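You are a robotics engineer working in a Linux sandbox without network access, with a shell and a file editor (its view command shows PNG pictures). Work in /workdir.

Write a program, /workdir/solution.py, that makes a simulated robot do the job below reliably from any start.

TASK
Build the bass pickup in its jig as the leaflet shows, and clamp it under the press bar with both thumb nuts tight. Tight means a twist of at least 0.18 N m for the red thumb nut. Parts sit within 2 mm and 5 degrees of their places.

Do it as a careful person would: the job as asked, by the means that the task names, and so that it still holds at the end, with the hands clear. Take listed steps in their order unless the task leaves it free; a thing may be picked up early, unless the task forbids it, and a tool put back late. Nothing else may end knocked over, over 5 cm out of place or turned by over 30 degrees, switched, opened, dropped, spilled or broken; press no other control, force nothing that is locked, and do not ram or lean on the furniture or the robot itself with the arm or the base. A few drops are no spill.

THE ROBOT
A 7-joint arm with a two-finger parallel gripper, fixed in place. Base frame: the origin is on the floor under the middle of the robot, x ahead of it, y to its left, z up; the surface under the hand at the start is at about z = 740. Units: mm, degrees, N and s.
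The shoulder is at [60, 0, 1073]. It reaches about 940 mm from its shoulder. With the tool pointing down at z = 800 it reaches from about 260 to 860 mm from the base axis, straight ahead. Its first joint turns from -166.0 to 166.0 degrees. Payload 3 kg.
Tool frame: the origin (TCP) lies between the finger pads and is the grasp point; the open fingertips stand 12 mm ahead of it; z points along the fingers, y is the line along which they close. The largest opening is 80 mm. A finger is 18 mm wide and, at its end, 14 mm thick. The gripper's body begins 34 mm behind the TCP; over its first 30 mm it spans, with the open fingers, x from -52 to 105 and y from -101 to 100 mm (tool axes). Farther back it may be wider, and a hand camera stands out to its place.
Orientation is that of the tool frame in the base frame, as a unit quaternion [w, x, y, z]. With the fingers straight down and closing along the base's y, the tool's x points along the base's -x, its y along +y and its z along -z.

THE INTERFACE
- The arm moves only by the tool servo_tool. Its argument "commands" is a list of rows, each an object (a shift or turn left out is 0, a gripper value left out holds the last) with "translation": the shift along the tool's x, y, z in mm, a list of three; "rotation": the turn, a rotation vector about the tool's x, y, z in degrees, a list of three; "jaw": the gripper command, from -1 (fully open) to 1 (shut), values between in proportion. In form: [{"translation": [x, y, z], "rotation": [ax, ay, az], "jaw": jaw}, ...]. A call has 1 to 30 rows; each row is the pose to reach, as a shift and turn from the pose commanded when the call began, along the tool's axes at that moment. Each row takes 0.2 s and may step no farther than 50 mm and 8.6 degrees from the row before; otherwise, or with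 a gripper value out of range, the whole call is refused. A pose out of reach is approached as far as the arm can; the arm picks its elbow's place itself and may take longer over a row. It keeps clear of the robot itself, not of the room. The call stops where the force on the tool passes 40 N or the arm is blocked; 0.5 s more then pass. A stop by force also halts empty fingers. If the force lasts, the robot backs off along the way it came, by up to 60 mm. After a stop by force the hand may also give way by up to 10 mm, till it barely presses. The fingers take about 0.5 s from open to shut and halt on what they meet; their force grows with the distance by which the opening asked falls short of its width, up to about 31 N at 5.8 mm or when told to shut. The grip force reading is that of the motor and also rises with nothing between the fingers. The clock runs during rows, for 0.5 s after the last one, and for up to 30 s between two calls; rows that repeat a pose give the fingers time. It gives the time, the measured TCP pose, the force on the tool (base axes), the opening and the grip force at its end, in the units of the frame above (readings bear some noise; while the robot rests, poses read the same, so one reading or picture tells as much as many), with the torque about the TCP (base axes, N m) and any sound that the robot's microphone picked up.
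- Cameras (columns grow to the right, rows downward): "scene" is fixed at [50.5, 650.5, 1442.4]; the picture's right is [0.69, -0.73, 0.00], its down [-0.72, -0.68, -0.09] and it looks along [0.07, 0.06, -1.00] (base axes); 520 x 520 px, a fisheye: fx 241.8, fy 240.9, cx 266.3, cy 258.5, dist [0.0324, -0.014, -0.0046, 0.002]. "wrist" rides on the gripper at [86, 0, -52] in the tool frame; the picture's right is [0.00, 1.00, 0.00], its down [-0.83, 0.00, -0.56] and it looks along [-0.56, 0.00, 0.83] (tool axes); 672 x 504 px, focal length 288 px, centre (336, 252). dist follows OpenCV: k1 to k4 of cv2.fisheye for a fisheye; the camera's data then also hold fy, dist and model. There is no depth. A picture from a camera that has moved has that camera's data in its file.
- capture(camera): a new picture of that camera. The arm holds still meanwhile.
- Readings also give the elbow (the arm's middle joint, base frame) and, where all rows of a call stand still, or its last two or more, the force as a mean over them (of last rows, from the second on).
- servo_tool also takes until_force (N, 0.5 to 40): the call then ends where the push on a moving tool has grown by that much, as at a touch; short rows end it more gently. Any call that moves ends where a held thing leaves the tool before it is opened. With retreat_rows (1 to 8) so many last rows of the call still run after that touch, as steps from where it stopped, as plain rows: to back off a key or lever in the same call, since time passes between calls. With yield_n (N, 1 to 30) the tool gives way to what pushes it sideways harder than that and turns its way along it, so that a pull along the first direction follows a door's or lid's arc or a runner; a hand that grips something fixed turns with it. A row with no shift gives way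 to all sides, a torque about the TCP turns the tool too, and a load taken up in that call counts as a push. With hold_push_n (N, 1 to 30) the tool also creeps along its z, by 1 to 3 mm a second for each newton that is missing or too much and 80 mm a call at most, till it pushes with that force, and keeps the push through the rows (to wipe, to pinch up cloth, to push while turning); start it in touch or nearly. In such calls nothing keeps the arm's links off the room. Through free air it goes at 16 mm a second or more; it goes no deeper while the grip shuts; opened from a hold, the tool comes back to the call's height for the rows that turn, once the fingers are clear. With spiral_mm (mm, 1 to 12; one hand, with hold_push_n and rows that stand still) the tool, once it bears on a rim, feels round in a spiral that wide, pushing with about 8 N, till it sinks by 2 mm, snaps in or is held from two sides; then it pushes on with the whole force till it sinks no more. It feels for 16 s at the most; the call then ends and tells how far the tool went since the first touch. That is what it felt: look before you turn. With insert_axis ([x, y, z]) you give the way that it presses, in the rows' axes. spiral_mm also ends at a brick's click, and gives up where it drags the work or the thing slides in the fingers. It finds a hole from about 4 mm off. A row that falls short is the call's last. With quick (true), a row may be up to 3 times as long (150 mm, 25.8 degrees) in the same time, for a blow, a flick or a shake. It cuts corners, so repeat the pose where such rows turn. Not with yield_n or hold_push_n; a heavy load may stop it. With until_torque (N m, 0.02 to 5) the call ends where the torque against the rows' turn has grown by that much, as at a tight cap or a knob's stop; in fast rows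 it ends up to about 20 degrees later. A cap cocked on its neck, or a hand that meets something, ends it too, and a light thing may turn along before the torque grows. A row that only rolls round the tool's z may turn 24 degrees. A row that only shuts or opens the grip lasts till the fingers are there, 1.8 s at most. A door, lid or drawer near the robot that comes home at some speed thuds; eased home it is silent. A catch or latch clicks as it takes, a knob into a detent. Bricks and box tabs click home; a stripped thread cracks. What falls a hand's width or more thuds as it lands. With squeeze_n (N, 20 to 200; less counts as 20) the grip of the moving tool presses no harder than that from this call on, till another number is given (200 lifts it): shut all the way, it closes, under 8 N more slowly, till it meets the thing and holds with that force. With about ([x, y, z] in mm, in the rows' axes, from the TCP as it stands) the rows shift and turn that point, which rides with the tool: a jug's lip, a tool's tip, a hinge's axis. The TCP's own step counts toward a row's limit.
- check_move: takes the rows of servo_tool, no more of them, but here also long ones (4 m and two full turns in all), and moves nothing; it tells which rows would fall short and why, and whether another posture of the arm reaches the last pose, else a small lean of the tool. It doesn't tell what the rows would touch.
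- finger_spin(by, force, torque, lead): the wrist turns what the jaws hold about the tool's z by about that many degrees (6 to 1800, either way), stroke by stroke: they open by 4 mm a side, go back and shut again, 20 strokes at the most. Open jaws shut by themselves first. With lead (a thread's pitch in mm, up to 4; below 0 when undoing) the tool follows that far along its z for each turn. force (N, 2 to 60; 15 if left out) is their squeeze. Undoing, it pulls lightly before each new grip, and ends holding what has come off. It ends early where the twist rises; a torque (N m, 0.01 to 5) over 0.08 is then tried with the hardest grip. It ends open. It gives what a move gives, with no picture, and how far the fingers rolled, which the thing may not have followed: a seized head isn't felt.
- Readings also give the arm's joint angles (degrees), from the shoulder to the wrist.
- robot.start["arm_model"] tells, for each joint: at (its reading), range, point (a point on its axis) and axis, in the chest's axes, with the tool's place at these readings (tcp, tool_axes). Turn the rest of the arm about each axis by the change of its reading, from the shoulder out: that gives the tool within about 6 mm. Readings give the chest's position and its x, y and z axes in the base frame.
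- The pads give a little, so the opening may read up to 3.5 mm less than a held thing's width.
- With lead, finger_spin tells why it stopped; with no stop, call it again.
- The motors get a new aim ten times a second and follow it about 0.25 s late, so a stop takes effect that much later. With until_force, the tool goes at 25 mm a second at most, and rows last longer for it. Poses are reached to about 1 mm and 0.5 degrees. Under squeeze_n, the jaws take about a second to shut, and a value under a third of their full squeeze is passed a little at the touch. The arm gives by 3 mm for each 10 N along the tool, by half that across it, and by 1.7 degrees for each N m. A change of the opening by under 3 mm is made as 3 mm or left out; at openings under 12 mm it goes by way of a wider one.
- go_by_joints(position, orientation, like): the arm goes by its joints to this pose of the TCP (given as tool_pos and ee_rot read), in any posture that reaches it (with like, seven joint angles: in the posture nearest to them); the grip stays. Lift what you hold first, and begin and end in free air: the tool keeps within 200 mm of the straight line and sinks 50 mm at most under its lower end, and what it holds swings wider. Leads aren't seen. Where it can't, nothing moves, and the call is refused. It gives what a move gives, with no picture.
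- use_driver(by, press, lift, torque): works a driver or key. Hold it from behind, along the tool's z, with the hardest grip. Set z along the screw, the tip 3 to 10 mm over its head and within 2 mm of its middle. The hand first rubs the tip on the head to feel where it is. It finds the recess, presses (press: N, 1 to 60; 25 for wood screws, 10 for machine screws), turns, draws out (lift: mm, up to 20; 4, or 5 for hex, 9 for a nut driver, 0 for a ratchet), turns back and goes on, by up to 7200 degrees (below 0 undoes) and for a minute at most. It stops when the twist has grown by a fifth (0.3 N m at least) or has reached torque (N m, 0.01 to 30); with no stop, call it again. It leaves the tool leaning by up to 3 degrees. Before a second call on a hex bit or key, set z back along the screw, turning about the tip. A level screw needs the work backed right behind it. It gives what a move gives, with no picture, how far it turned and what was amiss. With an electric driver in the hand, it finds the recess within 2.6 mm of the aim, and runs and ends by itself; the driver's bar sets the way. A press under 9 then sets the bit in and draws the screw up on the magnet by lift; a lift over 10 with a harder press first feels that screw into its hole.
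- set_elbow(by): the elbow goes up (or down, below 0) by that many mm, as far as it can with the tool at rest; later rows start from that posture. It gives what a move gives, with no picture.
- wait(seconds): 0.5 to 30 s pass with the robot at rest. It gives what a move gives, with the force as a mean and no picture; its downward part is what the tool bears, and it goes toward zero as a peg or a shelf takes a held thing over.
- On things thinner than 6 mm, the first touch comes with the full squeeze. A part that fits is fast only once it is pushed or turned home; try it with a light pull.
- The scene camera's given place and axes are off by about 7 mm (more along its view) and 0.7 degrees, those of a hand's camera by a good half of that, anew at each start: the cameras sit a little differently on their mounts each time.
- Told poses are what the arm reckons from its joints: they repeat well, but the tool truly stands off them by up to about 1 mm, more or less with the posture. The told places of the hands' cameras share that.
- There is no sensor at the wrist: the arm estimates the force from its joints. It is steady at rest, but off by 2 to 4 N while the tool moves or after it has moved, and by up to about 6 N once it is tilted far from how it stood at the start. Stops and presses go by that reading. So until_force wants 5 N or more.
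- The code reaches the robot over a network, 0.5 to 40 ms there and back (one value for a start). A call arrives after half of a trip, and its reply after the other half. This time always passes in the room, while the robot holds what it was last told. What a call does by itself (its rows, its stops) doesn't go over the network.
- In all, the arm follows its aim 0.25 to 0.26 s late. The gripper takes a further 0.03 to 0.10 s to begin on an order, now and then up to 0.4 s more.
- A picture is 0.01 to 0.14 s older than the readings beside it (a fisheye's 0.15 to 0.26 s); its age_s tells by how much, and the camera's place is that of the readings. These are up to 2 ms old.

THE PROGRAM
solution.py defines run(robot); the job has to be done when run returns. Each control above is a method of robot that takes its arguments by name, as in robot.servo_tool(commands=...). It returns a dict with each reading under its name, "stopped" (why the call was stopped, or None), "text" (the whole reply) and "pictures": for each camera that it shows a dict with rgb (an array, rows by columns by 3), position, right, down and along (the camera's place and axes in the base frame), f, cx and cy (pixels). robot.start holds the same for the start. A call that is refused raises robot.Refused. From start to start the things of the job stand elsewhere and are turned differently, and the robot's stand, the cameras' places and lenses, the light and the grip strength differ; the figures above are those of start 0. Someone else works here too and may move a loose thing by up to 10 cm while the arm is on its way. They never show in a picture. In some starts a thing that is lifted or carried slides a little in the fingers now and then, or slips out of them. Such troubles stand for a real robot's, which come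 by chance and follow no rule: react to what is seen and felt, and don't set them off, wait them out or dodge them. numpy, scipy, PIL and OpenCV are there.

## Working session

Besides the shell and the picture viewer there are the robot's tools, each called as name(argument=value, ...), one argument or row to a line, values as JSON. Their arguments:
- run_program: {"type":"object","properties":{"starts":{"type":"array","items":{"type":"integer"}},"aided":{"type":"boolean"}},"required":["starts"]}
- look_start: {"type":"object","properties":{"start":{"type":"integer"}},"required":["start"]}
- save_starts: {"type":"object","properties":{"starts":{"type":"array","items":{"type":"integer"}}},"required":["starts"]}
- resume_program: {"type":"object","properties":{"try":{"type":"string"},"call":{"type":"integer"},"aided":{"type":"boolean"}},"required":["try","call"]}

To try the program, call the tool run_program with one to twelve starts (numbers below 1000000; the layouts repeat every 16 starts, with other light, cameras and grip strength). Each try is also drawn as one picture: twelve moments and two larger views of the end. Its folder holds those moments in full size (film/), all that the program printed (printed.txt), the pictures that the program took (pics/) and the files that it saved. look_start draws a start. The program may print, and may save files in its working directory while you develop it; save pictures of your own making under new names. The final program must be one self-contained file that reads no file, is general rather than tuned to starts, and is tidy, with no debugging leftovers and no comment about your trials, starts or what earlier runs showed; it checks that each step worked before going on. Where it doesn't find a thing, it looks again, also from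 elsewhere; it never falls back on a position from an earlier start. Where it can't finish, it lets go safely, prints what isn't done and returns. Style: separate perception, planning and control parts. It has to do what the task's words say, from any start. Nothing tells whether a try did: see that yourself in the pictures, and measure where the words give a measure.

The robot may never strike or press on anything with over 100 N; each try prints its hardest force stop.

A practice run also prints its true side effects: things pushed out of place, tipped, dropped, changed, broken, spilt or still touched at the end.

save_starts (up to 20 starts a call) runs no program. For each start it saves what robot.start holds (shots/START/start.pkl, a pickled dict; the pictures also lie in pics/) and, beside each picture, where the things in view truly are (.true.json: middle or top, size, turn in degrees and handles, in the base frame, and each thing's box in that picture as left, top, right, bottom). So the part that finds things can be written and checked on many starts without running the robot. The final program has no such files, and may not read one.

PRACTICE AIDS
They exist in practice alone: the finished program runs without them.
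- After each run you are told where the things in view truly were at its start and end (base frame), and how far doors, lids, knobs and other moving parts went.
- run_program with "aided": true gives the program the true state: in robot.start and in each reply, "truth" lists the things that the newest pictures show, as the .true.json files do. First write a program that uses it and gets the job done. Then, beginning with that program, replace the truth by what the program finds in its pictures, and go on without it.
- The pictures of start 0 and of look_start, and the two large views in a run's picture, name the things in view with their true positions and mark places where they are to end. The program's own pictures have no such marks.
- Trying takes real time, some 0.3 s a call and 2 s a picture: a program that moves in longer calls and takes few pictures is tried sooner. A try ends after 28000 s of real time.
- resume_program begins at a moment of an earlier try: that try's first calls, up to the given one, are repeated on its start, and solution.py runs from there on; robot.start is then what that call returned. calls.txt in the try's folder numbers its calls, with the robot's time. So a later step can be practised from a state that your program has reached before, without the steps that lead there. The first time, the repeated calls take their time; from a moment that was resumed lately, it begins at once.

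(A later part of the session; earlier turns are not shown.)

```bash
cd /workdir && cat src/00_head.py && cat src/25_things.py
```

```text
"""Builds a bass pickup in its jig and clamps it under the press bar.

Order of work (from the leaflet): baseplate, two coils, eight rod magnets, cover, press bar, two thumb nuts.
The file has five parts: geometry and shapes, perception, planning, control, and the job itself.
Lengths are in mm, angles in degrees; a pose is a 4 x 4 matrix in the base frame unless said otherwise.
"""
import collections
import functools
import heapq
import itertools
import math
from dataclasses import dataclass, field

import cv2
import numpy as np
from scipy import ndimage
from scipy.spatial.transform import Rotation


# ======================================================================================================================
# Geometry and shapes
# ======================================================================================================================

def frame(position=(0, 0, 0), axes=None):
    pose = np.eye(4)
    pose[:3, 3] = position
    if axes is not None:
        pose[:3, :3] = axes
    return pose


def shift(x=0.0, y=0.0, z=0.0):
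    return frame((x, y, z))


def turn(x=0.0, y=0.0, z=0.0):
    """The turn by this rotation vector."""
    return frame(axes=cv2.Rodrigues(np.radians([x, y, z]))[0])


def level(x, y, z, yaw=0.0):
    return shift(x, y, z) @ turn(z=yaw)


def inverse(pose):
    return frame(-pose[:3, :3].T @ pose[:3, 3], pose[:3, :3].T)


def apply(pose, points):
    return np.asarray(points, float) @ pose[:3, :3].T + pose[:3, 3]


def nudged(pose, step):
    """The pose shifted by step[:3] and turned by step[3:] along its own axes."""
    return pose @ shift(*step[:3]) @ turn(*step[3:])


def step_between(a, b):
    """The step for which nudged(a, step) is b."""
    local = inverse(a) @ b
    return np.r_[local[:3, 3], np.degrees(Rotation.from_matrix(local[:3, :3]).as_rotvec())]


def distance(a, b):
    return float(np.linalg.norm(a[:3, 3] - b[:3, 3]))


def yaw_of(pose):
    return math.degrees(math.atan2(pose[1, 0], pose[0, 0]))


def tilt_of(pose):
    return math.degrees(math.acos(np.clip(pose[2, 2], -1, 1)))


def wrap(angle, period=360.0):
    return (angle + period / 2) % period - period / 2


def facing_like(pose, other):
    """The pose, or the same turned end for end, whichever is nearer to the other."""
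    return pose if pose[:3, 0] @ other[:3, 0] >= 0 else pose @ turn(z=180)


def heading(angle):
    return np.array([math.cos(math.radians(angle)), math.sin(math.radians(angle)), 0.0])


def unit(vectors):
    return vectors / np.maximum(np.linalg.norm(vectors, axis=-1, keepdims=True), 1e-9)


def box(x, y, z):
    """A box as its two opposite corners, from three (from, to) pairs."""
    return np.sort(np.array([x, y, z], float), axis=1).T


def slab(half_x, half_y, z0, z1, x=0.0, y=0.0):
    return box((x - half_x, x + half_x), (y - half_y, y + half_y), (z0, z1))


def corners(a_box):
    return np.array(list(itertools.product(*a_box.T)))


BRIGHTER, DARKER, UNKNOWN = (0.58, 0.58, 0.58), (-0.58, -0.58, -0.58), (0, 0, 0)
REDDER, BLUER = (0.8, 0, -0.6), (-1, 0, 0)


@dataclass
class Wall:
    """Sample points of an upright wall. Its upper and lower borders show as edges in a picture."""
    xy: np.ndarray
    outward: np.ndarray
    z0: float
    z1: float
    contrast: tuple = UNKNOWN     # how the colour inside differs from that outside
    crease: bool = True           # whether the border between two visible faces shows
    capped: bool = False          # whether another wall stands for its upper border
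    circle: tuple = None          # (x, y, radius) of a round wall


def straight(a, b, z0, z1, pitch=4.0, **options):
    """A flat wall from a to b whose outside lies on the right."""
    a, b = np.array(a, float), np.array(b, float)
    count = max(2, round(np.linalg.norm(b - a) / pitch))
    along = unit(b - a)
    xy = a + (b - a) * (np.arange(count)[:, None] + 0.5) / count
    return Wall(xy, np.tile([along[1], -along[0]], (count, 1)), z0, z1, **options)


def rectangle(half_x, half_y, trim, z0, z1, pitch=4.0, **options):
    x, y = half_x - trim, half_y - trim
    sides = [((-x, -half_y), (x, -half_y)), ((half_x, -y), (half_x, y)),
             ((x, half_y), (-x, half_y)), ((-half_x, y), (-half_x, -y))]
    return [straight(a, b, z0, z1, min(pitch, math.dist(a, b) / 6), **options) for a, b in sides]


def cylinder(x, y, radius, z0, z1, count=24, **options):
    outward = np.array([heading(360 * k / count)[:2] for k in range(count)]).reshape(-1, 2)
    return Wall([x, y] + radius * outward, outward, z0, z1, circle=(x, y, radius), **options)


def hole(x, y, radius, z, count=12):
    rim = cylinder(x, y, radius, z, z, count)
    return Wall(rim.xy, -rim.outward, z, z, BRIGHTER)


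@dataclass(eq=False)
class Shape:
    """What a kind of thing looks like and the room it takes. Its origin is the middle of its foot."""
    name: str
    walls: list
    boxes: list
    round: bool = False
    roughness: float = 0.0        # how far the true outline strays from the walls

    @property
    def half(self):
        return self.boxes[0][1, :2]

    @property
    def height(self):
        return self.boxes[0][1, 2]


TABLE_Z = 740.0
JIG_HEIGHT = 16.4
ROW_Y = 11.2                      # the two coils lie this far to each side of the middle
BORE_X = (-28.5, -9.5, 9.5, 28.5)
PIN_X = 38.5
PIN_TOP = 12.0
STUD_X = 68.0
SLEEVE_TOP = 22.1
STUD_TOP = 45.2
SIDES = (1, -1)
PINS = [(a * PIN_X, b * ROW_Y) for a in SIDES for b in SIDES]
BORES = [(x, b * ROW_Y) for b in SIDES for x in BORE_X]


def fence_walls():
    """The blue fence round the nest: two U-shaped halves."""
    x, y, thick, gap, trim = 47.45, 25.95, 4.85, 16.5, 1.2
    ring = [(gap, y + thick), (gap, y), (x, y), (x, -y), (gap, -y), (gap, -y - thick),
            (x + thick, -y - thick), (x + thick, y + thick)]
    walls = []
    for side in SIDES:
        points = side * np.array(ring)
        for a, b in zip(points, np.roll(points, -1, axis=0)):
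            inset = trim * unit(b - a)
            walls.append(straight(a + inset, b - inset, 0, 2.25, contrast=BLUER, crease=False))
    return walls


JIG = Shape('jig', fence_walls(),
            [slab(90, 43, -JIG_HEIGHT, 0), slab(110, 12, -JIG_HEIGHT, -8)]
            + [slab(7, 7, 0, SLEEVE_TOP, s * STUD_X) for s in SIDES]
            + [slab(3, 3, SLEEVE_TOP, STUD_TOP, s * STUD_X) for s in SIDES])
PLATE = Shape('baseplate',
              rectangle(46.95, 25.4, 1.5, 0.1, 2.7) + [cylinder(x, y, 1.5, 3.5, 10, 0) for x, y in PINS],
              [slab(47.1, 25.55, 0, 2.9)] + [slab(1.5, 1.5, 2.9, PIN_TOP, x, y) for x, y in PINS])
COIL = Shape('coil',
             rectangle(43.4, 10.75, 6, 14, 14, 6) + [hole(x, 0, 4.95, 14, 18) for x in BORE_X]
             + [hole(s * PIN_X, 0, 1.8, 14, 8) for s in SIDES],
             [slab(43.4, 10.8, 0, 14)])
COIL_ON_EDGE = Shape('coil',        # a coil that has fallen on its side shows its copper winding
                     [straight((-32 * s, -5.5 * s), (32 * s, -5.5 * s), 21, 21, contrast=REDDER) for s in SIDES]
                     + [straight((40.5 * s, -4.5 * s), (40.5 * s, 4.5 * s), 19, 19, 1.5, contrast=REDDER)
                        for s in SIDES],
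                     [slab(43.4, 7, 0, 21.6)], roughness=0.5)
MAGNET = Shape('magnet', [cylinder(0, 0, 4.75, 0.7, 18.3, 32), cylinder(0, 0, 4.05, 19, 19, 32)],
               [slab(4.75, 4.75, 0, 19)], round=True)
# From afar a magnet shows as a bright dot on a dark stalk or, when it has fallen over, as a bright stroke on the dark
# bench and as a mere outline on lighter things.
STANDING_MAGNET = Shape('magnet',
                        [cylinder(0, 0, 4.55, 18.6, 18.6, 32, contrast=BRIGHTER),
                         cylinder(0, 0, 4.75, 0.5, 17.5, contrast=DARKER, crease=False, capped=True)],
                        MAGNET.boxes, round=True, roughness=0.1)
LYING_MAGNET = Shape('magnet', rectangle(9, 3.2, 0.5, 7, 7, contrast=BRIGHTER),
                     [slab(9.5, 4.75, 0, 9.5)], roughness=0.8)
MAGNET_OUTLINE = Shape('magnet', rectangle(9.5, 4.9, 0.7, 5, 5), LYING_MAGNET.boxes, roughness=0.4)
ON_ITS_SIDE = shift(-9.5, 0, 4.75) @ turn(y=90)       # the pose of a fallen magnet in the frame of that stroke
END_FOR_END = shift(z=19) @ turn(x=180)
COVER = Shape('cover',
              rectangle(46.15, 24.65, 5, 0, 16, 6) + [hole(x, y, 5.2, 16) for x, y in BORES],
              [slab(46.2, 24.7, 0, 16)])
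BAR = Shape('press bar',
            rectangle(81.95, 18, 5, 0, 12, 6) + [hole(s * STUD_X, 0, 3.6, 12, 16) for s in SIDES],
            [slab(82, 18, 0, 12)])
NUT = Shape('thumb nut', [cylinder(0, 0, 12.4, 5.3, 14.6, 48), hole(0, 0, 3.2, 15, 24)],
            [slab(13, 13, 0, 15)], round=True, roughness=0.3)
NUT_HULLS = [np.array([radius * heading(angle) + (0, 0, z) for angle in range(0, 360, 20) for z in heights])
             for radius, heights in ((12.7, (5.2, 14.8)), (7.0, (0, 5.2)))]      # its red head and its brass collar
NUT_HEAD = (0, 0, 10)             # the middle of that head
NUT_TILTS = (0, 48, 90, 180)      # a nut rests upright, on the edges of collar and head, on its rim or upside down
HOLDER = Shape('magnet holder',
               rectangle(72, 38, 4, 0, 16.5, 6)
               + [hole(x, s * 20, 5.2, 16.5) for x in (-54, -18, 18, 54) for s in SIDES],
               [slab(72, 38, 0, 17)])
REST = Shape('plate rest',
             [straight((-25 * s, -20 * s), (25 * s, -20 * s), 0, 3.5) for s in SIDES]
             + [straight(s * np.array(a), s * np.array(b), 0, 11, 3) for s in SIDES
                for a, b in (((34, -19), (34, 19)), ((27, -20), (33, -20)), ((33, 20), (27, 20)))],
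             [slab(34, 20, 0, 3.5)] + [slab(4, 20, 0, 11, s * 30) for s in SIDES])
LEAFLET_SLOPE = turn(x=54)
LEAFLET_FOOT = Shape('leaflet', [straight((-210, 0), (210, 0), 1, 1, contrast=BRIGHTER)], [slab(210, 1, 0, 1)])
LEAFLET = Shape('leaflet',
                [straight(a, b, 0, 0, 8, contrast=BRIGHTER)
                 for a, b in itertools.pairwise([(-210, 200), (-210, 0), (210, 0), (210, 200)])],
                [box((-212, 212), (0, 330), (-150, 2))])
PARTS = (PLATE, COIL, COIL_ON_EDGE, MAGNET, COVER, BAR, NUT)


@dataclass(eq=False)
class Thing:
    shape: Shape
    pose: np.ndarray

    def solids(self):
        return [(self.pose, a_box) for a_box in self.shape.boxes]

    @property
    def fallen(self):
        return self.shape is MAGNET and tilt_of(self.pose) > 80

    @property
    def tipped(self):
        return self.shape is NUT and tilt_of(self.pose) > 30


def nut_floor(pose):
    return apply(pose, np.vstack(NUT_HULLS))[:, 2].min()


def tilted_nut(tilt):
    """The pose of a nut that is tilted toward x and touches the level of the origin, with its head over it."""
    pose = turn(y=tilt) @ inverse(shift(*NUT_HEAD))
    return shift(z=-nut_floor(pose)) @ pose


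def solids_of(things):
    return [solid for thing in things for solid in thing.solids()]


@functools.lru_cache
def finger_boxes(opening):
    """The two fingers in the tool frame, in steps from their tips to the hand."""
    steps = [(9.0, 0, 14.3, -5, 12), (10, 6, 18, -13, -5), (10, 8, 23, -23, -13), (11, 8, 27, -46, -23)]
    return [box((-x, x), (side * (opening / 2 + y0), side * (opening / 2 + y1)), (z0, z1))
            for x, y0, y1, z0, z1 in steps for side in SIDES]


FINGERTIP = 12.0
HAND_BOXES = [box((-33, 33), (-102, 102), (-100, -34)), box((-52, 0), (-60, 60), (-100, -48)),
              box((30, 96), (-26, 26), (-100, -46)), box((30, 108), (-26, 26), (-100, -60)),
              box((-55, 55), (-55, 55), (-260, -100))]


class Room:
    """A set of solid boxes, to be kept clear of."""

    def __init__(self, solids):
        poses = np.array([pose for pose, _ in solids])
        boxes = np.array([a_box for _, a_box in solids])
        self.axes = poses[:, :3, :3].transpose(0, 2, 1)
        self.middles = poses[:, :3, 3] + np.einsum('nij,nj->ni', poses[:, :3, :3], boxes.mean(1))
        self.halves = (boxes[:, 1] - boxes[:, 0]) / 2
        self.lowest = self.middles[:, 2] - (np.abs(self.axes[..., 2]) * self.halves).sum(1)

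    def clearance(self, other, enough=30.0):
        """The least gap between the two sets, by separating axes; below zero where they overlap."""
        apart = other.middles[None] - self.middles[:, None]
        sizes = np.linalg.norm(self.halves, axis=1)[:, None] + np.linalg.norm(other.halves, axis=1)
        i, j = np.nonzero(np.linalg.norm(apart, axis=2) < sizes + enough)
        if not len(i):
            return enough
        a, b = self.axes[i], other.axes[j]
        crossed = np.cross(a[:, :, None], b[:, None]).reshape(-1, 9, 3)
        axes = unit(np.concatenate([a, b, crossed], axis=1))
        gaps = (np.abs(axes @ apart[i, j][..., None]) - np.abs(axes @ a.transpose(0, 2, 1)) @ self.halves[i][..., None]
                - np.abs(axes @ b.transpose(0, 2, 1)) @ other.halves[j][..., None])
        gaps[np.linalg.norm(axes, axis=2) < 0.5] = -np.inf
        return min(enough, float(gaps.max(1).min()))


def hand_solids(tool, opening):
    return [(tool, part) for part in finger_boxes(opening) + HAND_BOXES]


def swept_hand(opening):
    """The solids, in the tool frame, that the hand may fill at this or any smaller opening."""
    fingers = [box(part[:, 0], (-part[1, 1], part[1, 1]), part[:, 2]) for part in finger_boxes(opening)[::2]]
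    return [(shift(), part) for part in fingers + HAND_BOXES]


def riding_with(tool, solids):
    return [(tool @ pose, a_box) for pose, a_box in solids]


def lowest_point(solids):
    return Room(solids).lowest.min()


@dataclass
class Appearance:
    """One way in which a kind of thing shows from afar."""
    shape: Shape
    tint: tuple                   # ranges of its top's brightness, redness and yellowness, as log ratios to the bench
    outline: Shape = None         # what stands for it in the search, where that is not its own shape
    within: np.ndarray = field(default_factory=shift)   # its pose in the frame of that outline
    least_score: float = 0.25
    contrast: tuple = BRIGHTER


APPEARANCES = [Appearance(HOLDER, ((0.4, 1.2), (0.05, 0.3), (0.15, 0.45))),
               Appearance(COVER, ((0.5, 1.6), (-0.12, 0.12), (-0.1, 0.25))),
               Appearance(BAR, ((-0.3, 0.7), (0.15, 0.6), (0.05, 0.4))),
               Appearance(PLATE, ((0.1, 1.6), (-0.15, 0.3), (0.1, 0.9))),
               Appearance(REST, ((0.3, 1.0), (0.05, 0.3), (0.15, 0.45))),
               Appearance(NUT, ((-0.4, 0.8), (0.4, 1.5), (-0.1, 0.3))),
               Appearance(COIL, ((-0.8, 0.4), (-0.1, 0.12), (-0.1, 0.12))),
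               Appearance(COIL_ON_EDGE, ((-0.6, 1.4), (0.2, 1.2), (0.1, 0.9)), least_score=0.55, contrast=REDDER),
               Appearance(MAGNET, ((-0.3, 1.6), (-0.1, 0.1), (-0.1, 0.12)), LYING_MAGNET, ON_ITS_SIDE, least_score=0.5),
               Appearance(MAGNET, ((0.1, 1.6), (-0.1, 0.1), (-0.1, 0.12)), STANDING_MAGNET)]
STOCK = {COIL.name: 2, MAGNET.name: 8, NUT.name: 2}       # of all else there is one
NUT_LIKENESS = 0.65               # the least agreement in colours that tells how a nut lies
BENCH_AREA = np.array([[-100.0, -620.0], [1020.0, 940.0]])


def has_tint(shape, tint, pose, views, solids):
    """Whether the top of a thing at this pose has that tint."""
    samples = [found for found in (colours(shape, pose, view, solids) for view in views) if found]
    if not samples:
        return False
    red, green, blue = np.median([np.log(np.median(top, 0) + 10) - np.log(np.median(ring, 0) + 10)
                                  for top, ring in samples], axis=0)
    seen = (red + green + blue) / 3, red - green, green - blue
    return all(low < value < high for value, (low, high) in zip(seen, tint))


def resting_spread(shape, pose, spread):
    """How far a thing at rest may be off along its six axes, if it may be off by spread along the bench."""
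    if tilt_of(pose) > 80:
        return 0.3, spread, spread, 3 * spread, 0, 0
    spin = 0 if shape.round else spread * max(1, 43 / shape.half[0])
    return (spread, spread, 1, 1.5, 1, spin) if tilt_of(pose) > 3 else (spread, spread, 0.3, 0, 0, spin)


def fit_resting(shape, guess, views, solids):
    """Fits a thing that lies flat on the bench or, where that fits much better, propped up on something."""
    flat = fit_pose(shape, guess, views, resting_spread(shape, guess, 1.5), solids)
    if shape.round or shape not in PARTS or flat.quality > 0.8:
        return flat
    fits = []
    for way in (heading(angle)[:2] for angle in range(0, 360, 45)):
        raised = guess @ shift(z=7) @ turn(*way * math.degrees(7 / (np.abs(way) @ shape.half[::-1])))
        fit = fit_pose(shape, raised, views, (2, 2, 2, 3, 2, 2), solids)
        heights = apply(fit.pose, corners(slab(*shape.half, 0, 0)))[:, 2] - guess[2, 3]
        if abs(heights.min()) < 2.5 and np.ptp(heights) > 8:
            fits.append(fit)
    best = max(fits, key=lambda fit: fit.quality, default=flat)
    return best if best.quality > flat.quality + 0.15 else flat


def has_room(thing, others):
    """Whether the core of the thing lies outside all the others."""
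    core = [(thing.pose, slab(*thing.shape.half / 2, 0.5, thing.shape.height))]
    return Room(core).clearance(Room(solids_of(others))) > 0


def find_things(appearance, views, area, foot_z, others, count):
    """Up to count things of this appearance in the area, the clearest first, none of them inside one of the others."""
    found, outline = [], appearance.outline or appearance.shape
    for score, guess in likely_poses(outline, views, area, foot_z, 3 * count + 20, appearance.contrast):
        if score < appearance.least_score or len(found) == count:
            break
        solids = solids_of(others + found)
        near = best_views(views, outline, guess, 3, solids)
        plain_to_see = score > appearance.least_score + 0.27          # glare can wash the tint out
        if (len(near) > 1 and radius_of(guess) > 300
                and (plain_to_see or has_tint(outline, appearance.tint, guess, near, solids))):
            fit = fit_resting(outline, guess, near, solids)
            thing = Thing(appearance.shape, fit.pose @ appearance.within)
            if fit.quality > 0.35 and has_room(thing, others + found):
                found.append(thing)
    return found


@functools.lru_cache(32)
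def paint(view):
    """For each pixel, 1 where it is as red as a nut's head, 2 where it is as yellow as its collar, and else 0."""
    tints = -np.diff(np.log(view.image + 10), axis=2)
    tints -= np.median(tints, axis=(0, 1))
    return np.where(tints[..., 1] > 0.3, 2, tints[..., 0] > 0.55).astype(np.uint8)


class NutPicture:
    """The red and yellow that a view shows on a level patch round a point."""
    REACH, PITCH = 32.0, 0.7

    def __init__(self, view, point, solids):
        steps = np.arange(-self.REACH, self.REACH, self.PITCH)
        grid = point + np.stack(np.meshgrid(steps, steps, [0]), -1)[:, :, 0]
        self.eye, self.corner = view.eye[:3, 3], grid[0, 0]
        self.seen, self.shown = view.sample(view.project(grid), paint(view), cv2.INTER_NEAREST), view.shows(grid, solids)

    def likeness(self, pose):
        """How well that agrees with a nut at this pose, from 0 to 1."""
        drawn, collar_nearer = np.zeros_like(self.seen), apply(inverse(pose), self.eye)[2] < 5
        for colour in (1, 2) if collar_nearer else (2, 1):
            rays = apply(pose, NUT_HULLS[colour - 1]) - self.eye
            cells = (self.eye + rays * (self.corner[2] - self.eye[2]) / rays[:, 2:] - self.corner)[:, :2] / self.PITCH
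            cv2.fillConvexPoly(drawn, cv2.convexHull(np.rint(16 * cells).astype(np.int32)), colour, shift=4)
        counted = self.shown & ((drawn > 0) | (self.seen == 1))
        return (drawn == self.seen)[counted].sum() / (counted.sum() + 30)


def fit_nut(guess, views, solids):
    """Fits a nut by its colours, in whichever way it rests. Unless another way fits clearly better, it is upright."""
    head, floor = apply(guess, NUT_HEAD), nut_floor(guess)
    pictures = [NutPicture(view, head, solids) for view in views]

    def climb(tilt, yaw):
        @functools.cache
        def fit_at(x, y, turned):
            pose = level(head[0] + x, head[1] + y, floor, yaw + 4 * turned) @ resting
            return Fit(pose, np.mean([picture.likeness(pose) for picture in pictures]))

        resting, place, axes = tilted_nut(tilt), np.zeros(3), np.eye(3)[:3 if tilt % 180 else 2]
        for step in (4, 4, 4, 2, 2, 2, 1, 1, 1, 0.5, 0.5):
            place = max(place + step * np.vstack([np.zeros(3), axes, -axes]), key=lambda at: fit_at(*at).quality)
        return fit_at(*place)

    yaw = math.degrees(math.atan2(-guess[0, 1], guess[1, 1]))
    fits = [climb(tilt, yaw + more) for tilt in NUT_TILTS for more in range(0, 360, 60 if tilt % 180 else 360)]
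    return max(fits, key=lambda fit: fit.quality + 0.06 * (fit is fits[0]))


def find_tipped_nuts(views, area, foot_z, others):
    """Yields the nuts in the area that have tipped over on this level."""
    solids, tried = solids_of(others), []
    heads = [apply(thing.pose, NUT_HEAD) for thing in others if thing.shape is NUT]
    for view in views:
        _, _, boxes, middles = cv2.connectedComponentsWithStats(np.uint8(paint(view) == 1))
        for pixels, point in zip(boxes[1:, cv2.CC_STAT_AREA], view.on_plane(middles[1:], foot_z + 10)):
            size = pixels * (math.dist(point, view.eye[:3, 3]) / view.focal) ** 2
            if (100 < size < 1500 and np.all((point[:2] > area[0]) & (point[:2] < area[1]))
                    and all(math.dist(point, other) > 8 for other in tried)):
                tried.append(point)
                guess = level(*point[:2], foot_z)
                near = best_views(views, NUT, guess, 3)
                fit = fit_nut(guess, near, solids) if len(near) > 1 else Fit(guess)
                nut, head = Thing(NUT, fit.pose), apply(fit.pose, NUT_HEAD)
                if fit.quality > NUT_LIKENESS and nut.tipped and all(math.dist(head, other) > 15 for other in heads):
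                    heads.append(head)
                    yield nut


def broad_tops(things, table_z):
    """The heights of the tops on which a small part can come to rest."""
    room = Room(solids_of(things))
    tops = (2 * room.middles[:, 2] - room.lowest)[room.halves[:, :2].min(1) > 8]
    return np.unique(np.round(tops[tops < table_z + 55]))


def find_stray(appearance, views, area, table_z, others):
    """A part of this appearance that has come to rest on other things rather than on the bench, or None.

    A magnet lies flat on one broad top. A larger part may lie across several, at any height and aslant.
    """
    outline = MAGNET_OUTLINE if appearance.outline is LYING_MAGNET else appearance.outline or appearance.shape
    solids, best, best_merit = solids_of(others), None, 1.1
    room = Room(solids)
    if appearance.shape is MAGNET:
        heights, count = broad_tops(others, table_z), 100
        spread = (1.2, 1.2, 0.5, 0, 0, 0) if outline.round else (1.2, 1.2, 1, 0, 2, 4)
        beneath, crown = slab(1, 1, -1.5, 0), slab(*0.7 * outline.half, 0.4 * outline.height, outline.height)
    else:
        heights, count, spread = table_z + np.arange(4, 58, 6), 3, (1.5, 1.5, 2.5, 5, 4, 2)
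        beneath, crown = slab(*0.8 * outline.half, -10, 0), slab(5, 5, outline.height - 0.5, outline.height)
    for foot_z in heights:
        for score, guess in likely_poses(outline, views, area, foot_z, count, appearance.contrast):
            if (score < 0.22 or Room([(guess, beneath)]).clearance(room) > 0
                    or Room([(guess, crown)]).clearance(room) < -3):
                continue
            near = best_views(views, outline, guess, 4, solids)
            fit = fit_pose(outline, guess, near, spread, solids)
            if len(near) > 1 and score + fit.quality > best_merit and Room([(fit.pose, crown)]).clearance(room) > 0.5:
                best, best_merit = Thing(appearance.shape, fit.pose @ appearance.within), score + fit.quality
    return best


def least_quality(shape):
    """The quality of a fit from close by that tells a thing is there. Much of a magnet is as dark as the bench."""
    return 0.18 if shape is MAGNET else 0.3


def fit_hold(held, view, sway):
    """How a part lies in the tool frame, or None if the view doesn't show it. It may have slid or swivelled."""
    shape, spin = held.shape, 0 if held.shape.round else 0.8
    near = fit_pose(shape, view.tool @ held.pose, [view], (0.8 * sway, 0.4, 0.3 * sway, 0.7 * sway, 1.2 * sway, spin))
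    swivels = [shift(z=6) @ turn(y=angle) @ shift(z=-6) for angle in (0, 8, -8, 16, -16, 26, -26)]
    fits = [fit_pose(shape, view.tool @ swivel @ held.pose, [view], (2.5, 0.5, 2.5, 2, 3, spin))
            for swivel in swivels if near.quality < 0.65]
    best = max([near] + fits, key=lambda fit: fit.quality + 0.15 * (fit is near))
    return inverse(view.tool) @ best.pose if best.quality > least_quality(shape) else None


class Bench:
    """What is known of the things on the bench."""

    def __init__(self, jig, leaflet):
        self.jig = Thing(JIG, facing_like(jig, turn(z=bearing_of(jig) + 45)))
        self.table_z = jig[2, 3] - JIG_HEIGHT
        self.fixed, self.built, self.loose = [self.jig, leaflet], [], []

    def things(self, without=None):
        return [thing for thing in self.fixed + self.built + self.loose if thing is not without]

    def lying_about(self, shape):
        return [thing for thing in self.loose if thing.shape.name == shape.name]

    def missing(self, shape):
        return STOCK.get(shape.name, 1) - sum(thing.shape.name == shape.name for thing in self.things())

    def outline(self):
        """A polygon that is sure to lie on the bench, since things stand at all its corners."""
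        feet = [apply(thing.pose, corners(thing.shape.boxes[0]))[:, :2] for thing in [self.jig] + self.loose]
        return cv2.convexHull(np.vstack(feet).astype(np.float32))

    def refit(self, thing, views, spread=2.0):
        """Sharpens a thing's pose from these views. Tells whether it may be there: it shows, or would be hidden."""
        shape, solids = thing.shape, solids_of(self.things(thing))
        near = best_views(views, shape, thing.pose, 3, solids)
        if shape is NUT and near:
            fit = fit_nut(thing.pose, near, solids)
            if thing.tipped or fit.quality > NUT_LIKENESS and Thing(NUT, fit.pose).tipped:
                thing.pose = fit.pose if fit.quality > NUT_LIKENESS else thing.pose
                return fit.quality > NUT_LIKENESS
        fit = fit_pose(shape, thing.pose, near, resting_spread(shape, thing.pose, spread), solids)
        if fit.quality > least_quality(shape):
            thing.pose = fit.pose
        return fit.quality > least_quality(shape) or not near

    def update(self, views, area):
        """Finds the loose things in the area anew, as far as the views show it. A holder may be hidden, but stays."""
        shown = [thing for thing in self.loose if np.all((thing.pose[:2, 3] > area[0]) & (thing.pose[:2, 3] < area[1]))
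                 and best_views(views, thing.shape, thing.pose, 1)]
        self.loose = [thing for thing in self.loose if thing not in shown]
        self.add_tipped_nuts(views, area, self.table_z)
        for appearance in APPEARANCES:
            count = self.missing(appearance.shape)
            if count:
                self.loose += find_things(appearance, views, area, self.table_z, self.things(), count)
        for thing in shown:
            if self.missing(thing.shape) and (thing.shape not in PARTS
                                              or has_room(thing, self.things()) and self.refit(thing, views, 1.0)):
                self.loose.append(thing)

    def add_tipped_nuts(self, views, area, foot_z):
        self.loose += itertools.islice(find_tipped_nuts(views, area, foot_z, self.things()), self.missing(NUT))

    def add_strays(self, views, area):
        """Looks in the area for missing parts that lie on top of other things."""
        for foot_z in broad_tops(self.things(), self.table_z):
            self.add_tipped_nuts(views, area, foot_z)
        for appearance in APPEARANCES:
            if appearance.shape in PARTS and self.missing(appearance.shape):
                self.loose += filter(None, [find_stray(appearance, views, area, self.table_z, self.things())])

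    def on_top_of_something(self, thing):
        return lowest_point(thing.solids()) > self.table_z + 3
```

```bash
cd /workdir && cat src/30_reach.py src/40_plan.py
```

```text
# ======================================================================================================================
# Planning
# ======================================================================================================================

SHOULDER = np.array([60.0, 0.0, 1073.0])
UPPER_ARM, FOREARM, ELBOW_OFFSET = 316.0, 384.0, 82.5
WRIST_BEHIND, WRIST_ASIDE = 207.0, 88.0
POINT_DOWN = turn(y=180)
ROW_SHIFT, ROW_TURN = 40.0, 7.5   # the longest steps that a row is given


def pointing_down(position, yaw=0.0, lean=0.0):
    """A tool pose. The camera looks toward yaw; lean swings the fingers that way too."""
    return level(*position, yaw) @ turn(y=-lean) @ POINT_DOWN


def looking_at(point, yaw, lean, away):
    """The tool pose that has this point in the middle of the picture, that far from the camera."""
    tool = pointing_down((0, 0, 0), yaw, lean)
    return shift(*(point - apply(tool @ CAMERA_MOUNT, (0, 0, away)))) @ tool


def radius_of(pose):
    return math.dist(pose[:2, 3], SHOULDER[:2])


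def bearing_of(pose):
    return math.degrees(math.atan2(pose[1, 3] - SHOULDER[1], pose[0, 3] - SHOULDER[0]))


def around_base(bearing, radius, z):
    return np.r_[SHOULDER[:2], z] + radius * heading(bearing)


def link_angle(link, other, span):
    """The angle, in radians, between a link's own axis and the line from the shoulder to the wrist."""
    return math.acos((link ** 2 + span ** 2 - other ** 2) / (2 * link * span)) + math.asin(ELBOW_OFFSET / link)


def arm_joints(tool, slack=2.0):
    """The joint angles for a tool pose with the elbow straight up, or None where the arm doesn't get there at ease."""
    upper, fore = math.hypot(UPPER_ARM, ELBOW_OFFSET), math.hypot(FOREARM, ELBOW_OFFSET)
    along, forearm = tool[:3, 2], turn(z=bearing_of(tool)) @ turn(y=90)
    for _ in range(6):
        x, y, z = along @ forearm[:3, :3]
        twist = math.atan(x * y / (x * x + 0.02))
        bend = math.atan2(x * math.cos(twist) + y * math.sin(twist), z)
        hand = forearm @ turn(z=math.degrees(twist)) @ turn(y=math.degrees(bend))
        wrist = tool[:3, 3] - WRIST_BEHIND * along + WRIST_ASIDE * hand[:3, 0] - SHOULDER
        span = min(max(math.hypot(*wrist), 100), upper + fore - 1e-6)
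        swing, slope = math.atan2(wrist[1], wrist[0]), math.atan2(math.hypot(*wrist[:2]), wrist[2])
        lift, dip = slope - link_angle(upper, fore, span), slope + link_angle(fore, upper, span)
        forearm = turn(z=math.degrees(swing)) @ turn(y=math.degrees(dip))
    joints = np.r_[np.degrees([swing, lift, 0, dip - lift, twist, bend]), wrap(yaw_of(inverse(hand) @ tool) + 45) - 45]
    at_ease = (span < upper + fore - slack and joints[1] < 96 and joints[3] < 171 and hand[:3, 2] @ along > 0.97
               and -28 < joints[5] < 160 and -195 < joints[6] < 105)
    return joints if at_ease else None


def to_polar(tool):
    """A tool pose as the arm likes to move: bearing, radius, height, lean sideways, lean inward, spin."""
    local = turn(z=-bearing_of(tool)) @ tool @ POINT_DOWN
    lean = unit(np.cross([0, 0, 1], local[:3, 2])) * tilt_of(local)
    spin = yaw_of(turn(*-lean) @ local)
    return np.array([bearing_of(tool), radius_of(tool), tool[2, 3], lean[0], lean[1], wrap(spin - 45) + 45])


def from_polar(polar):
    return level(*around_base(*polar[:3]), polar[0]) @ turn(*polar[3:5]) @ turn(z=polar[5]) @ POINT_DOWN


def line(a, b, pace=ROW_SHIFT):
    """Poses on the straight way from a to b, at most pace apart."""
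    step = step_between(a, b)
    count = max(1, math.ceil(np.linalg.norm(step[:3]) / pace), math.ceil(np.linalg.norm(step[3:]) / ROW_TURN))
    return [nudged(a, step * k / count) for k in range(1, count + 1)]


def sweep(a, b, pace=ROW_SHIFT):
    """Poses on the way round the base from a to b, both in polar form."""
    change = b - a
    length = np.linalg.norm([math.radians(change[0]) * max(a[1], b[1]), change[1], change[2]])
    angle = abs(change[0] + change[5]) + np.linalg.norm(change[3:5]) + abs(change[0]) * 0.3
    count = math.ceil(max(length / pace, angle / ROW_TURN) - 1e-6)
    return [from_polar(a + change * k / count) for k in range(1, count + 1)]


# How high above a part's foot the fingers end when it is taken to be fitted: low enough to hold it, high enough to
# set it in between its neighbours.
GRIP_HEIGHT = {PLATE: 0.6, COIL: 9.0, COIL_ON_EDGE: 9.0, MAGNET: 11.0, COVER: 6.0, BAR: 3.0, NUT: 4.5}
LEANS = (0, 10, -10, 20, -20, 28, -28, 35, -35, 45, -45)
LEAST_GAP = 1.5
ROOMY = 9.0                       # a wider gap than this is no better
MOST_LEAN = 31.0                  # leaning farther toward the camera, the hand would set it on the bench
NEAR = 220.0                      # parts this near to one that can't be got at are cleared away
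SAFE_HEIGHT = 27.0                # above the bench, a hand passes over any loose thing, wherever it has been put
CARRY_HEIGHT = SAFE_HEIGHT + 2
CARRY_PACE = 25.0                 # the longest step of a row with a part in the fingers


@dataclass
class Grasp:
    tool: np.ndarray              # in the part's frame
    opening: float


def finger_edge(point, yaw, lean):
    """The tool pose at which the lowest edge of the fingertips lies at this point."""
    return pointing_down(point, yaw, lean) @ shift(-9 * np.sign(lean), 0, -FINGERTIP)


def grip(shape, height, offset=0.0, lean=0.0, roll=0.0, spare=14.0):
    """A grasp across a part, at offset along it, whose fingers end at this height over its foot."""
    opening = 2 * shape.half[1] + spare
    tool = shift(offset) @ turn(x=roll) @ pointing_down((0, 0, 0), 0, lean) @ shift(z=6 - FINGERTIP)
    return Grasp(shift(z=height - lowest_point(hand_solids(tool, opening)[:2])) @ tool, opening)


@functools.cache
def fitting_grips(shape):
    """(drawback, grasp) pairs that are upright and near the middle, as fitting the part needs them."""
    return [(abs(x) + (14 - spare) / 2, grip(shape, GRIP_HEIGHT[shape], x, spare=spare))
            for x in (0, -3, 3) for spare in (14, 7)]


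@functools.cache
def moving_grips(shape, propped):
    """(drawback, grasp) pairs that are good enough to carry the part elsewhere."""
    if shape is PLATE:
        heights, leans, rolls = (-1.5 if propped else GRIP_HEIGHT[PLATE],), (0,), (0,)
    elif shape.round:
        heights, leans, rolls = (2.5, 7.0, shape.height - 5), LEANS, (0, -24, 24) if shape is MAGNET else (0,)
    else:
        most = math.degrees((shape.height - 6) / (2 * shape.half[1] + 22))
        heights, leans, rolls = (1.5, 5.0), LEANS, (0, -most / 2, most / 2, -most, most)
    offsets = (0, -4, 4) if shape.round else np.linspace(-1, 1, 7) * min(shape.half[0] - 12, 50)
    choices = [((abs(x) + abs(roll) * 2.7) / (1 if shape.round else 8) + abs(lean) / 4 + (14 - spare) / 2 + height / 8,
                grip(shape, height, x, lean, roll, spare))
               for height, x, lean, roll, spare in itertools.product(heights, offsets, leans, rolls, (14, 7))]
    return [(drawback, grasp) for drawback, grasp in choices
            if apply(grasp.tool, (0, 0, 6))[2] < max(shape.height + 1.5, 8)
            and Room(hand_solids(grasp.tool, 2 * shape.half[1])[:2]).lowest.max() < max(shape.height - 4, 1)]


@functools.cache
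def righting_grips():
    """(drawback, grasp) pairs for a fallen magnet, with the hand leaning along it far enough to stand it up."""
    return [((14 - spare) / 2 + 2 * height,
             Grasp(inverse(ON_ITS_SIDE) @ finger_edge((4.5, 0, height), 0, -49), 2 * MAGNET.half[1] + spare))
            for spare in (14, 7) for height in (0.8, 2.4)]


@functools.cache
def fallen_grips(angles):
    """(drawback, grasp) pairs that carry a fallen magnet: by its sides at angle 0, else by its rims or ends."""
    grips, offsets = [], np.arange(-9, 10, 1.5)
    for angle, lean, height, x, spare in itertools.product(angles, LEANS[:7], (0.8, 2.4), offsets, (14, 7)):
        along, across = np.abs(heading(angle)[:2])
        tool = inverse(ON_ITS_SIDE) @ turn(z=angle) @ finger_edge((x - 9 * np.sign(lean), 0, height), 0, lean)
        aside, _, depth = apply(inverse(tool), (0, 0, MAGNET.height / 2))
        on_the_pads = depth < FINGERTIP - 1.7 and abs(aside) < (9.1 if max(along, across) > 0.96 else 6.5)
        if on_the_pads and (angle == 0 or spare == 7):
            drawback = abs(x) + abs(lean) / 4 + 2 * height + (14 - spare) / 2
            grips.append((drawback, Grasp(tool, 19 * across + 9.5 * along + spare)))
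    return grips


def upright_grips(thing, table_z):
    """(drawback, grasp) pairs for a propped-up part with the hand upright and the raised edge still on the pad."""
    shape, flat = thing.shape, level(*thing.pose[:2, 3], table_z, yaw_of(thing.pose))
    grips = [(2 + abs(x) / 8 + (14 - spare) / 2, grip(shape, 0.6, x, spare=spare))
             for x in np.linspace(-1, 1, 9) * max(0, shape.half[0] - 12) for spare in (14, 7)]
    return [(drawback, Grasp(inverse(thing.pose) @ flat @ grasp.tool, grasp.opening)) for drawback, grasp in grips
            if all(apply(thing.pose, (grasp.tool[0, 3], side * shape.half[1], 0))[2] < table_z + 17 for side in SIDES)]


def alike(thing, tool):
    """The tool poses, in the part's frame, that grip it in the same way as this one."""
    if thing.fallen:
        return [tool, END_FOR_END @ tool]
    if thing.shape.round:
        return [turn(z=yaw) @ tool for yaw in range(0, 360, 15)]
    return [tool, tool @ turn(z=180)]


def as_gripped(thing, tool):
    """The part in the tool frame, once the pads have centred it and turned it square to them."""
    hold = inverse(tool) @ thing.pose
    if thing.fallen:
        hold = shift(y=-apply(hold, (0, 0, MAGNET.height / 2))[1]) @ hold
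        return Thing(MAGNET, hold if hold[1, 1] > 0 else hold @ END_FOR_END)
    up = unit(hold[:3, 2] * [1, 0, 1]) if thing.shape is MAGNET else hold[:3, 2]
    along = unit(np.cross([0, 1, 0], up))
    height = np.clip(apply(inverse(hold), (0, 0, 6))[2], 0, thing.shape.height)
    between_pads = apply(hold, (0, 0, height)) * [1, 0, 1]
    return Thing(thing.shape, frame(between_pads - height * up, np.c_[along, np.cross(up, along), up]))


def held_crosswise(held):
    return held.shape is MAGNET and abs(held.pose[1, 2]) > 0.15


def release_poses(held):
    """How a held part is let go over a level spot, and how it then comes to rest.

    A part that is a little aslant settles by itself. A magnet that the hand can't lean far enough for is laid down.
    """
    beyond = math.degrees(math.atan2(held.pose[2, 0], -held.pose[2, 2])) % 360 - MOST_LEAN
    aslant = shift()
    if held.shape is MAGNET and 15 < beyond < 120 or held_crosswise(held):
        return ON_ITS_SIDE, ON_ITS_SIDE
    if held.shape is MAGNET and 0 < beyond <= 15:
        aslant = turn(y=beyond)
    if held.shape is PLATE:
        aslant = turn(x=-math.degrees(math.asin(held.pose[1, 2])))
    return shift(z=-lowest_point(Thing(held.shape, aslant).solids())) @ aslant, shift()


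def fit_for_fitting(held):
    """Whether a part is held upright, near its middle and high enough to be set into its seat."""
    tool = inverse(held.pose)
    tips = apply(tool, (0, 0, FINGERTIP))
    return (tilt_of(tool @ POINT_DOWN) < 4 and abs(tips[0]) < 5.5
            and GRIP_HEIGHT[held.shape] - (1.2 if held.shape is PLATE else 2.5) < tips[2] < held.shape.height)


class Planner:
    """Plans moves among the things that stay where they are."""

    def __init__(self, things, table_z):
        self.things, self.table_z = things, table_z
        self.room = Room(solids_of(things))

    def leeway(self, tool, opening):
        """How clear the hand is at this pose, coming from above; below zero where it can't get there."""
        hand = Room(hand_solids(tool, opening))
        if hand.lowest[:2].min() < self.table_z or hand.lowest[2:].min() < self.table_z + 4:
            return -1.0
        gap = hand.clearance(self.room, ROOMY)
        column = (shift(z=height) @ tool for height in np.linspace(0, SAFE_HEIGHT + 3, 4))
        if gap > 0 and -105 < to_polar(tool)[5] < 195 and all(arm_joints(pose) is not None for pose in column):
            return gap
        return -1.0

    def best_grasp(self, thing, choices, least=LEAST_GAP):
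        """Of these (drawback, grasp) pairs, each turned every way that the part allows, the roomiest, or None."""
        best, best_merit = None, -math.inf
        for drawback, grasp in sorted(choices, key=lambda choice: choice[0]):
            if best_merit >= ROOMY - drawback - 1:
                break
            for tool in alike(thing, grasp.tool):
                leeway = self.leeway(thing.pose @ tool, grasp.opening)
                merit = leeway - drawback - abs(to_polar(thing.pose @ tool)[5] - 70) / 150
                if leeway >= least and merit > best_merit:
                    best, best_merit = Grasp(tool, grasp.opening), merit
        return best

    def fitting_grasp(self, thing, least=LEAST_GAP):
        """A grasp with which the part can be fitted or, if it is a fallen magnet, stood up. Or None."""
        if thing.fallen:
            return self.best_grasp(thing, righting_grips(), least)
        return self.best_grasp(thing, fitting_grips(thing.shape), least) if tilt_of(thing.pose) < 3 else None

    def moving_grasp(self, thing, least=LEAST_GAP):
        """A grasp with which the part can be carried elsewhere, or None."""
        if thing.fallen:
            return (self.best_grasp(thing, fallen_grips((0,)), least)
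                    or self.best_grasp(thing, fallen_grips(range(15, 170, 5)), least))
        if tilt_of(thing.pose) > 3:
            return self.best_grasp(thing, moving_grips(thing.shape, True) + upright_grips(thing, self.table_z), least)
        return self.best_grasp(thing, moving_grips(thing.shape, False), least)

    def lowest_hold(self, held, seat):
        """How high over its seat the held part is when the fingers can go no lower."""
        if held.shape is PLATE:
            return 0.0
        opening, tool = 2 * held.shape.half[1] + 6, seat @ inverse(held.pose)
        return next((height for height in np.arange(0, 30, 0.25)
                     if Room(hand_solids(shift(z=height) @ tool, opening)).clearance(self.room) > 0.5), math.inf)

    def height_of(self, tool, solids):
        """How high over the bench the solids, which are given in the tool frame, are at this pose."""
        return lowest_point(riding_with(tool, solids)) - self.table_z

    def passes(self, poses, solids, least):
        """Whether at all the poses the solids are higher than any loose thing, and keep this gap to all things."""
        return all(self.height_of(tool, solids) > SAFE_HEIGHT - 4
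                   and Room(riding_with(tool, solids)).clearance(self.room) > least for tool in poses)

    def route(self, start, goal, solids, pace=ROW_SHIFT):
        """Poses from start to goal: up, round the base and down, if possible with the arm at ease. Or None."""
        def raised(tool):
            polar = to_polar(tool)
            polar[2] += max(0, height - self.height_of(tool, solids))
            return [polar, np.r_[polar[0] + aside * (polar[1] > radius), min(polar[1], radius), polar[2:]]]

        found = None
        gaps, radii = ((5, 0), (1.2, -8), (1.2, 8)), (math.inf, 760, 700, 600, 500)
        heights, upright_stops = (CARRY_HEIGHT, 45, 75, 130), ((), (2,), (3,), (2, 3))
        for (least, aside), radius, height, upright in itertools.product(gaps, radii, heights, upright_stops):
            stops = [to_polar(start), *raised(start), *raised(goal)[::-1], to_polar(goal)]
            for k in upright:
                stops[k] = stops[k] * [1, 1, 1, 0, 0, 1]
            legs = [sweep(a, b, 12) for a, b in itertools.pairwise(stops)]
            at_ease = [arm_joints(tool, 0.5) is not None for tool in itertools.chain([start], *legs)]
            easy = at_ease == sorted(at_ease)
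            if (easy or found is None) and at_ease[-1] and self.passes(itertools.chain(*legs[1:-1]), solids, least):
                found = [tool for a, b in itertools.pairwise(stops) for tool in sweep(a, b, pace)]
                if easy:
                    break
        return found

    def low_route(self, start, goal, solids):
        """A route that keeps low until something is in the way, so that a part that slips has not far to fall."""
        way, low = self.route(start, goal, solids, CARRY_PACE), [start]
        for tool in way or ():
            tool = shift(z=CARRY_HEIGHT - self.height_of(tool, solids)) @ tool
            if arm_joints(tool, 0.5) is None or not self.passes(line(low[-1], tool, 12), solids, 7):
                break
            if np.abs(step_between(low[-1], tool)).max() > 1.5:
                low += line(low[-1], tool)
        rest = len(low) > 2 and self.route(low[-2], goal, solids, CARRY_PACE)
        return low[1:-1] + rest if rest else way

    def free_place(self, held, tool, opening, outline, avoiding=()):
        """A near spot within the outline at which the held part can be set down and taken again, or None."""
        released, resting = release_poses(held)
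        grid = [level(x, y, self.table_z) for x in range(0, 900, 20) for y in range(-600, 900, 20)
                if cv2.pointPolygonTest(outline, (x, y), True) > 0.5 * held.shape.half[0]]
        for middle in sorted(grid, key=lambda middle: distance(middle, tool)):
            if (not 400 < radius_of(middle) < 770 or Room([(middle, slab(30, 30, 0, 19))]).clearance(self.room) < 0
                    or any(distance(middle, thing.pose) < NEAR + 30 for thing in avoiding)):
                continue
            spots = [middle @ turn(z=yaw) for yaw in range(0, 360, 30)]
            spots.sort(key=lambda spot: np.linalg.norm(step_between(tool @ held.pose, spot @ released)[3:]))
            for spot in spots:
                hand, placed = spot @ released @ inverse(held.pose), Thing(held.shape, spot @ resting)
                rolled = [Thing(held.shape, spot @ turn(z=angle) @ resting) for angle in (-15, 15) if placed.fallen]
                lift = shift(z=max(0, self.table_z + 0.3 - lowest_point(hand_solids(hand, opening)[:2])))
                if (self.leeway(lift @ hand, opening) > 6 and Room(placed.solids()).clearance(self.room) > 15
                        and all(self.fitting_grasp(thing, 8) for thing in [placed] + rolled)):
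                    return lift @ spot
        return None

    def slides(self, thing):
        """The ways along which a flat part can slide over the bench, as lists of shifts, the shortest first."""
        def gap(things, move):
            flat = Thing(thing.shape, level(*thing.pose[:2, 3] + move, self.table_z, yaw_of(thing.pose)))
            return Room(flat.solids()[:1]).clearance(things)

        room = Room(solids_of(other for other in self.things if gap(Room(other.solids()), 0) > -1))
        least = min(5.0, gap(room, 0) - 0.5)
        steps = [step for step in itertools.product((-8, 0, 8), repeat=2) if any(step)]
        queue, reached = [(0.0, [(0, 0)], None)], set()
        while queue:
            cost, way, last = heapq.heappop(queue)
            if way[-1] not in reached and cost < 350:
                reached.add(way[-1])
                beside = gap(room, way[-1])
                if beside > least:
                    if gap(self.room, way[-1]) > 8:
                        yield np.array(way, float)
                    for step in steps:
                        more = math.hypot(*step) + max(0, 12 - beside) + 6 * (step != last)
                        heapq.heappush(queue, (cost + more, way + [(way[-1][0] + step[0], way[-1][1] + step[1])], step))

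    def drag(self, thing):
        """Poses for the shut fingertips that slide a flat part to where it can be taken, or None."""
        ways = [way for way in self.slides(thing) if len(way) > 1]
        aims = (self.fitting_grasp, 5, 775), (self.moving_grasp, 5, 850), (self.moving_grasp, 3, 850)
        for grasp_at, least, farthest in aims:
            tried = []
            for way in ways:
                there = Thing(thing.shape, level(*thing.pose[:2, 3] + way[-1], self.table_z, yaw_of(thing.pose)))
                if radius_of(there.pose) < farthest and all(math.dist(way[-1], end) > len(tried) / 2 for end in tried):
                    tried.append(way[-1])
                    poses = grasp_at(there, least) and self.pressing(thing, way)
                    if poses:
                        return poses
        return None

    def topple(self, thing):
        """Poses for the shut fingertips that draw the top of a coil on its edge aside until it falls flat, or None."""
        half, height = thing.shape.half[1], thing.shape.height
        for side, yaw in itertools.product(SIDES, (90, -90)):
            flat = Thing(COIL, thing.pose @ shift(y=side * (half + height / 2)))
            poses = [finger_edge(apply(thing.pose, (0, side * (half + 5 + y), height)), yaw_of(thing.pose) + yaw, 0)
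                     for y in (0, 22)]
            if (Room(flat.solids()).clearance(self.room) > 5
                    and all(self.leeway(shift(z=2 - height) @ tool, 0) > 2 for tool in poses)):
                return poses
        return None

    def pressing(self, thing, way):
        """Poses for the shut fingertips on a part's top as it slides that way, with the least lean, or None."""
        offsets = (0,) if thing.shape.round else np.array([0, -0.3, 0.3, -0.55, 0.55]) * thing.shape.half[0]
        for lean, x, yaw in itertools.product(LEANS, offsets, (0, 180, 45, -45, 135, 90)):
            points = apply(thing.pose, (x, 0, thing.shape.height)) + np.pad(way, ((0, 0), (0, 1)))
            poses = [finger_edge(point, bearing_of(thing.pose) + yaw, lean) for point in points]
            if all(self.leeway(shift(z=-1) @ tool, 0) > 2 for tool in poses):
                return poses
        return None


@dataclass
class Move:
    """What to do with a loose part: take it with a grasp, or drag it through some poses."""
    thing: Thing
    grasp: Grasp = None
    poses: list = None


def move_for(bench, things):
    """The easiest move that gets one of these things, or that gets it to where it can be taken. Or None."""
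    planners = [(thing, Planner(bench.things(thing), bench.table_z)) for thing in things]
    for thing, planner in planners:
        poses = thing.shape is COIL_ON_EDGE and not bench.on_top_of_something(thing) and planner.topple(thing)
        if poses:
            return Move(thing, poses=poses)
    for choose, (thing, planner) in itertools.product((Planner.fitting_grasp, Planner.moving_grasp), planners):
        grasp = choose(planner, thing)
        if grasp:
            return Move(thing, grasp=grasp)
    for thing, planner in planners:
        can_slide = thing.shape not in (MAGNET, COIL_ON_EDGE) and not bench.on_top_of_something(thing)
        poses = can_slide and planner.drag(thing)
        if poses:
            return Move(thing, poses=poses)
    return None


def next_move(bench, shape):
    """The next move toward getting a part of this shape, if need be by clearing its neighbours away. Or None."""
    wanted = sorted(bench.lying_about(shape), key=lambda thing: distance(thing.pose, bench.jig.pose))
    others = sorted((other for other in bench.loose if other.shape in PARTS and other not in wanted),
                    key=lambda other: distance(other.pose, wanted[0].pose))
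    strays = [thing for thing in bench.loose if bench.on_top_of_something(thing)]
    groups = [strays, wanted] + [[other] for other in others if distance(other.pose, wanted[0].pose) < NEAR]
    return next(filter(None, (move_for(bench, things) for things in groups)), None)
```

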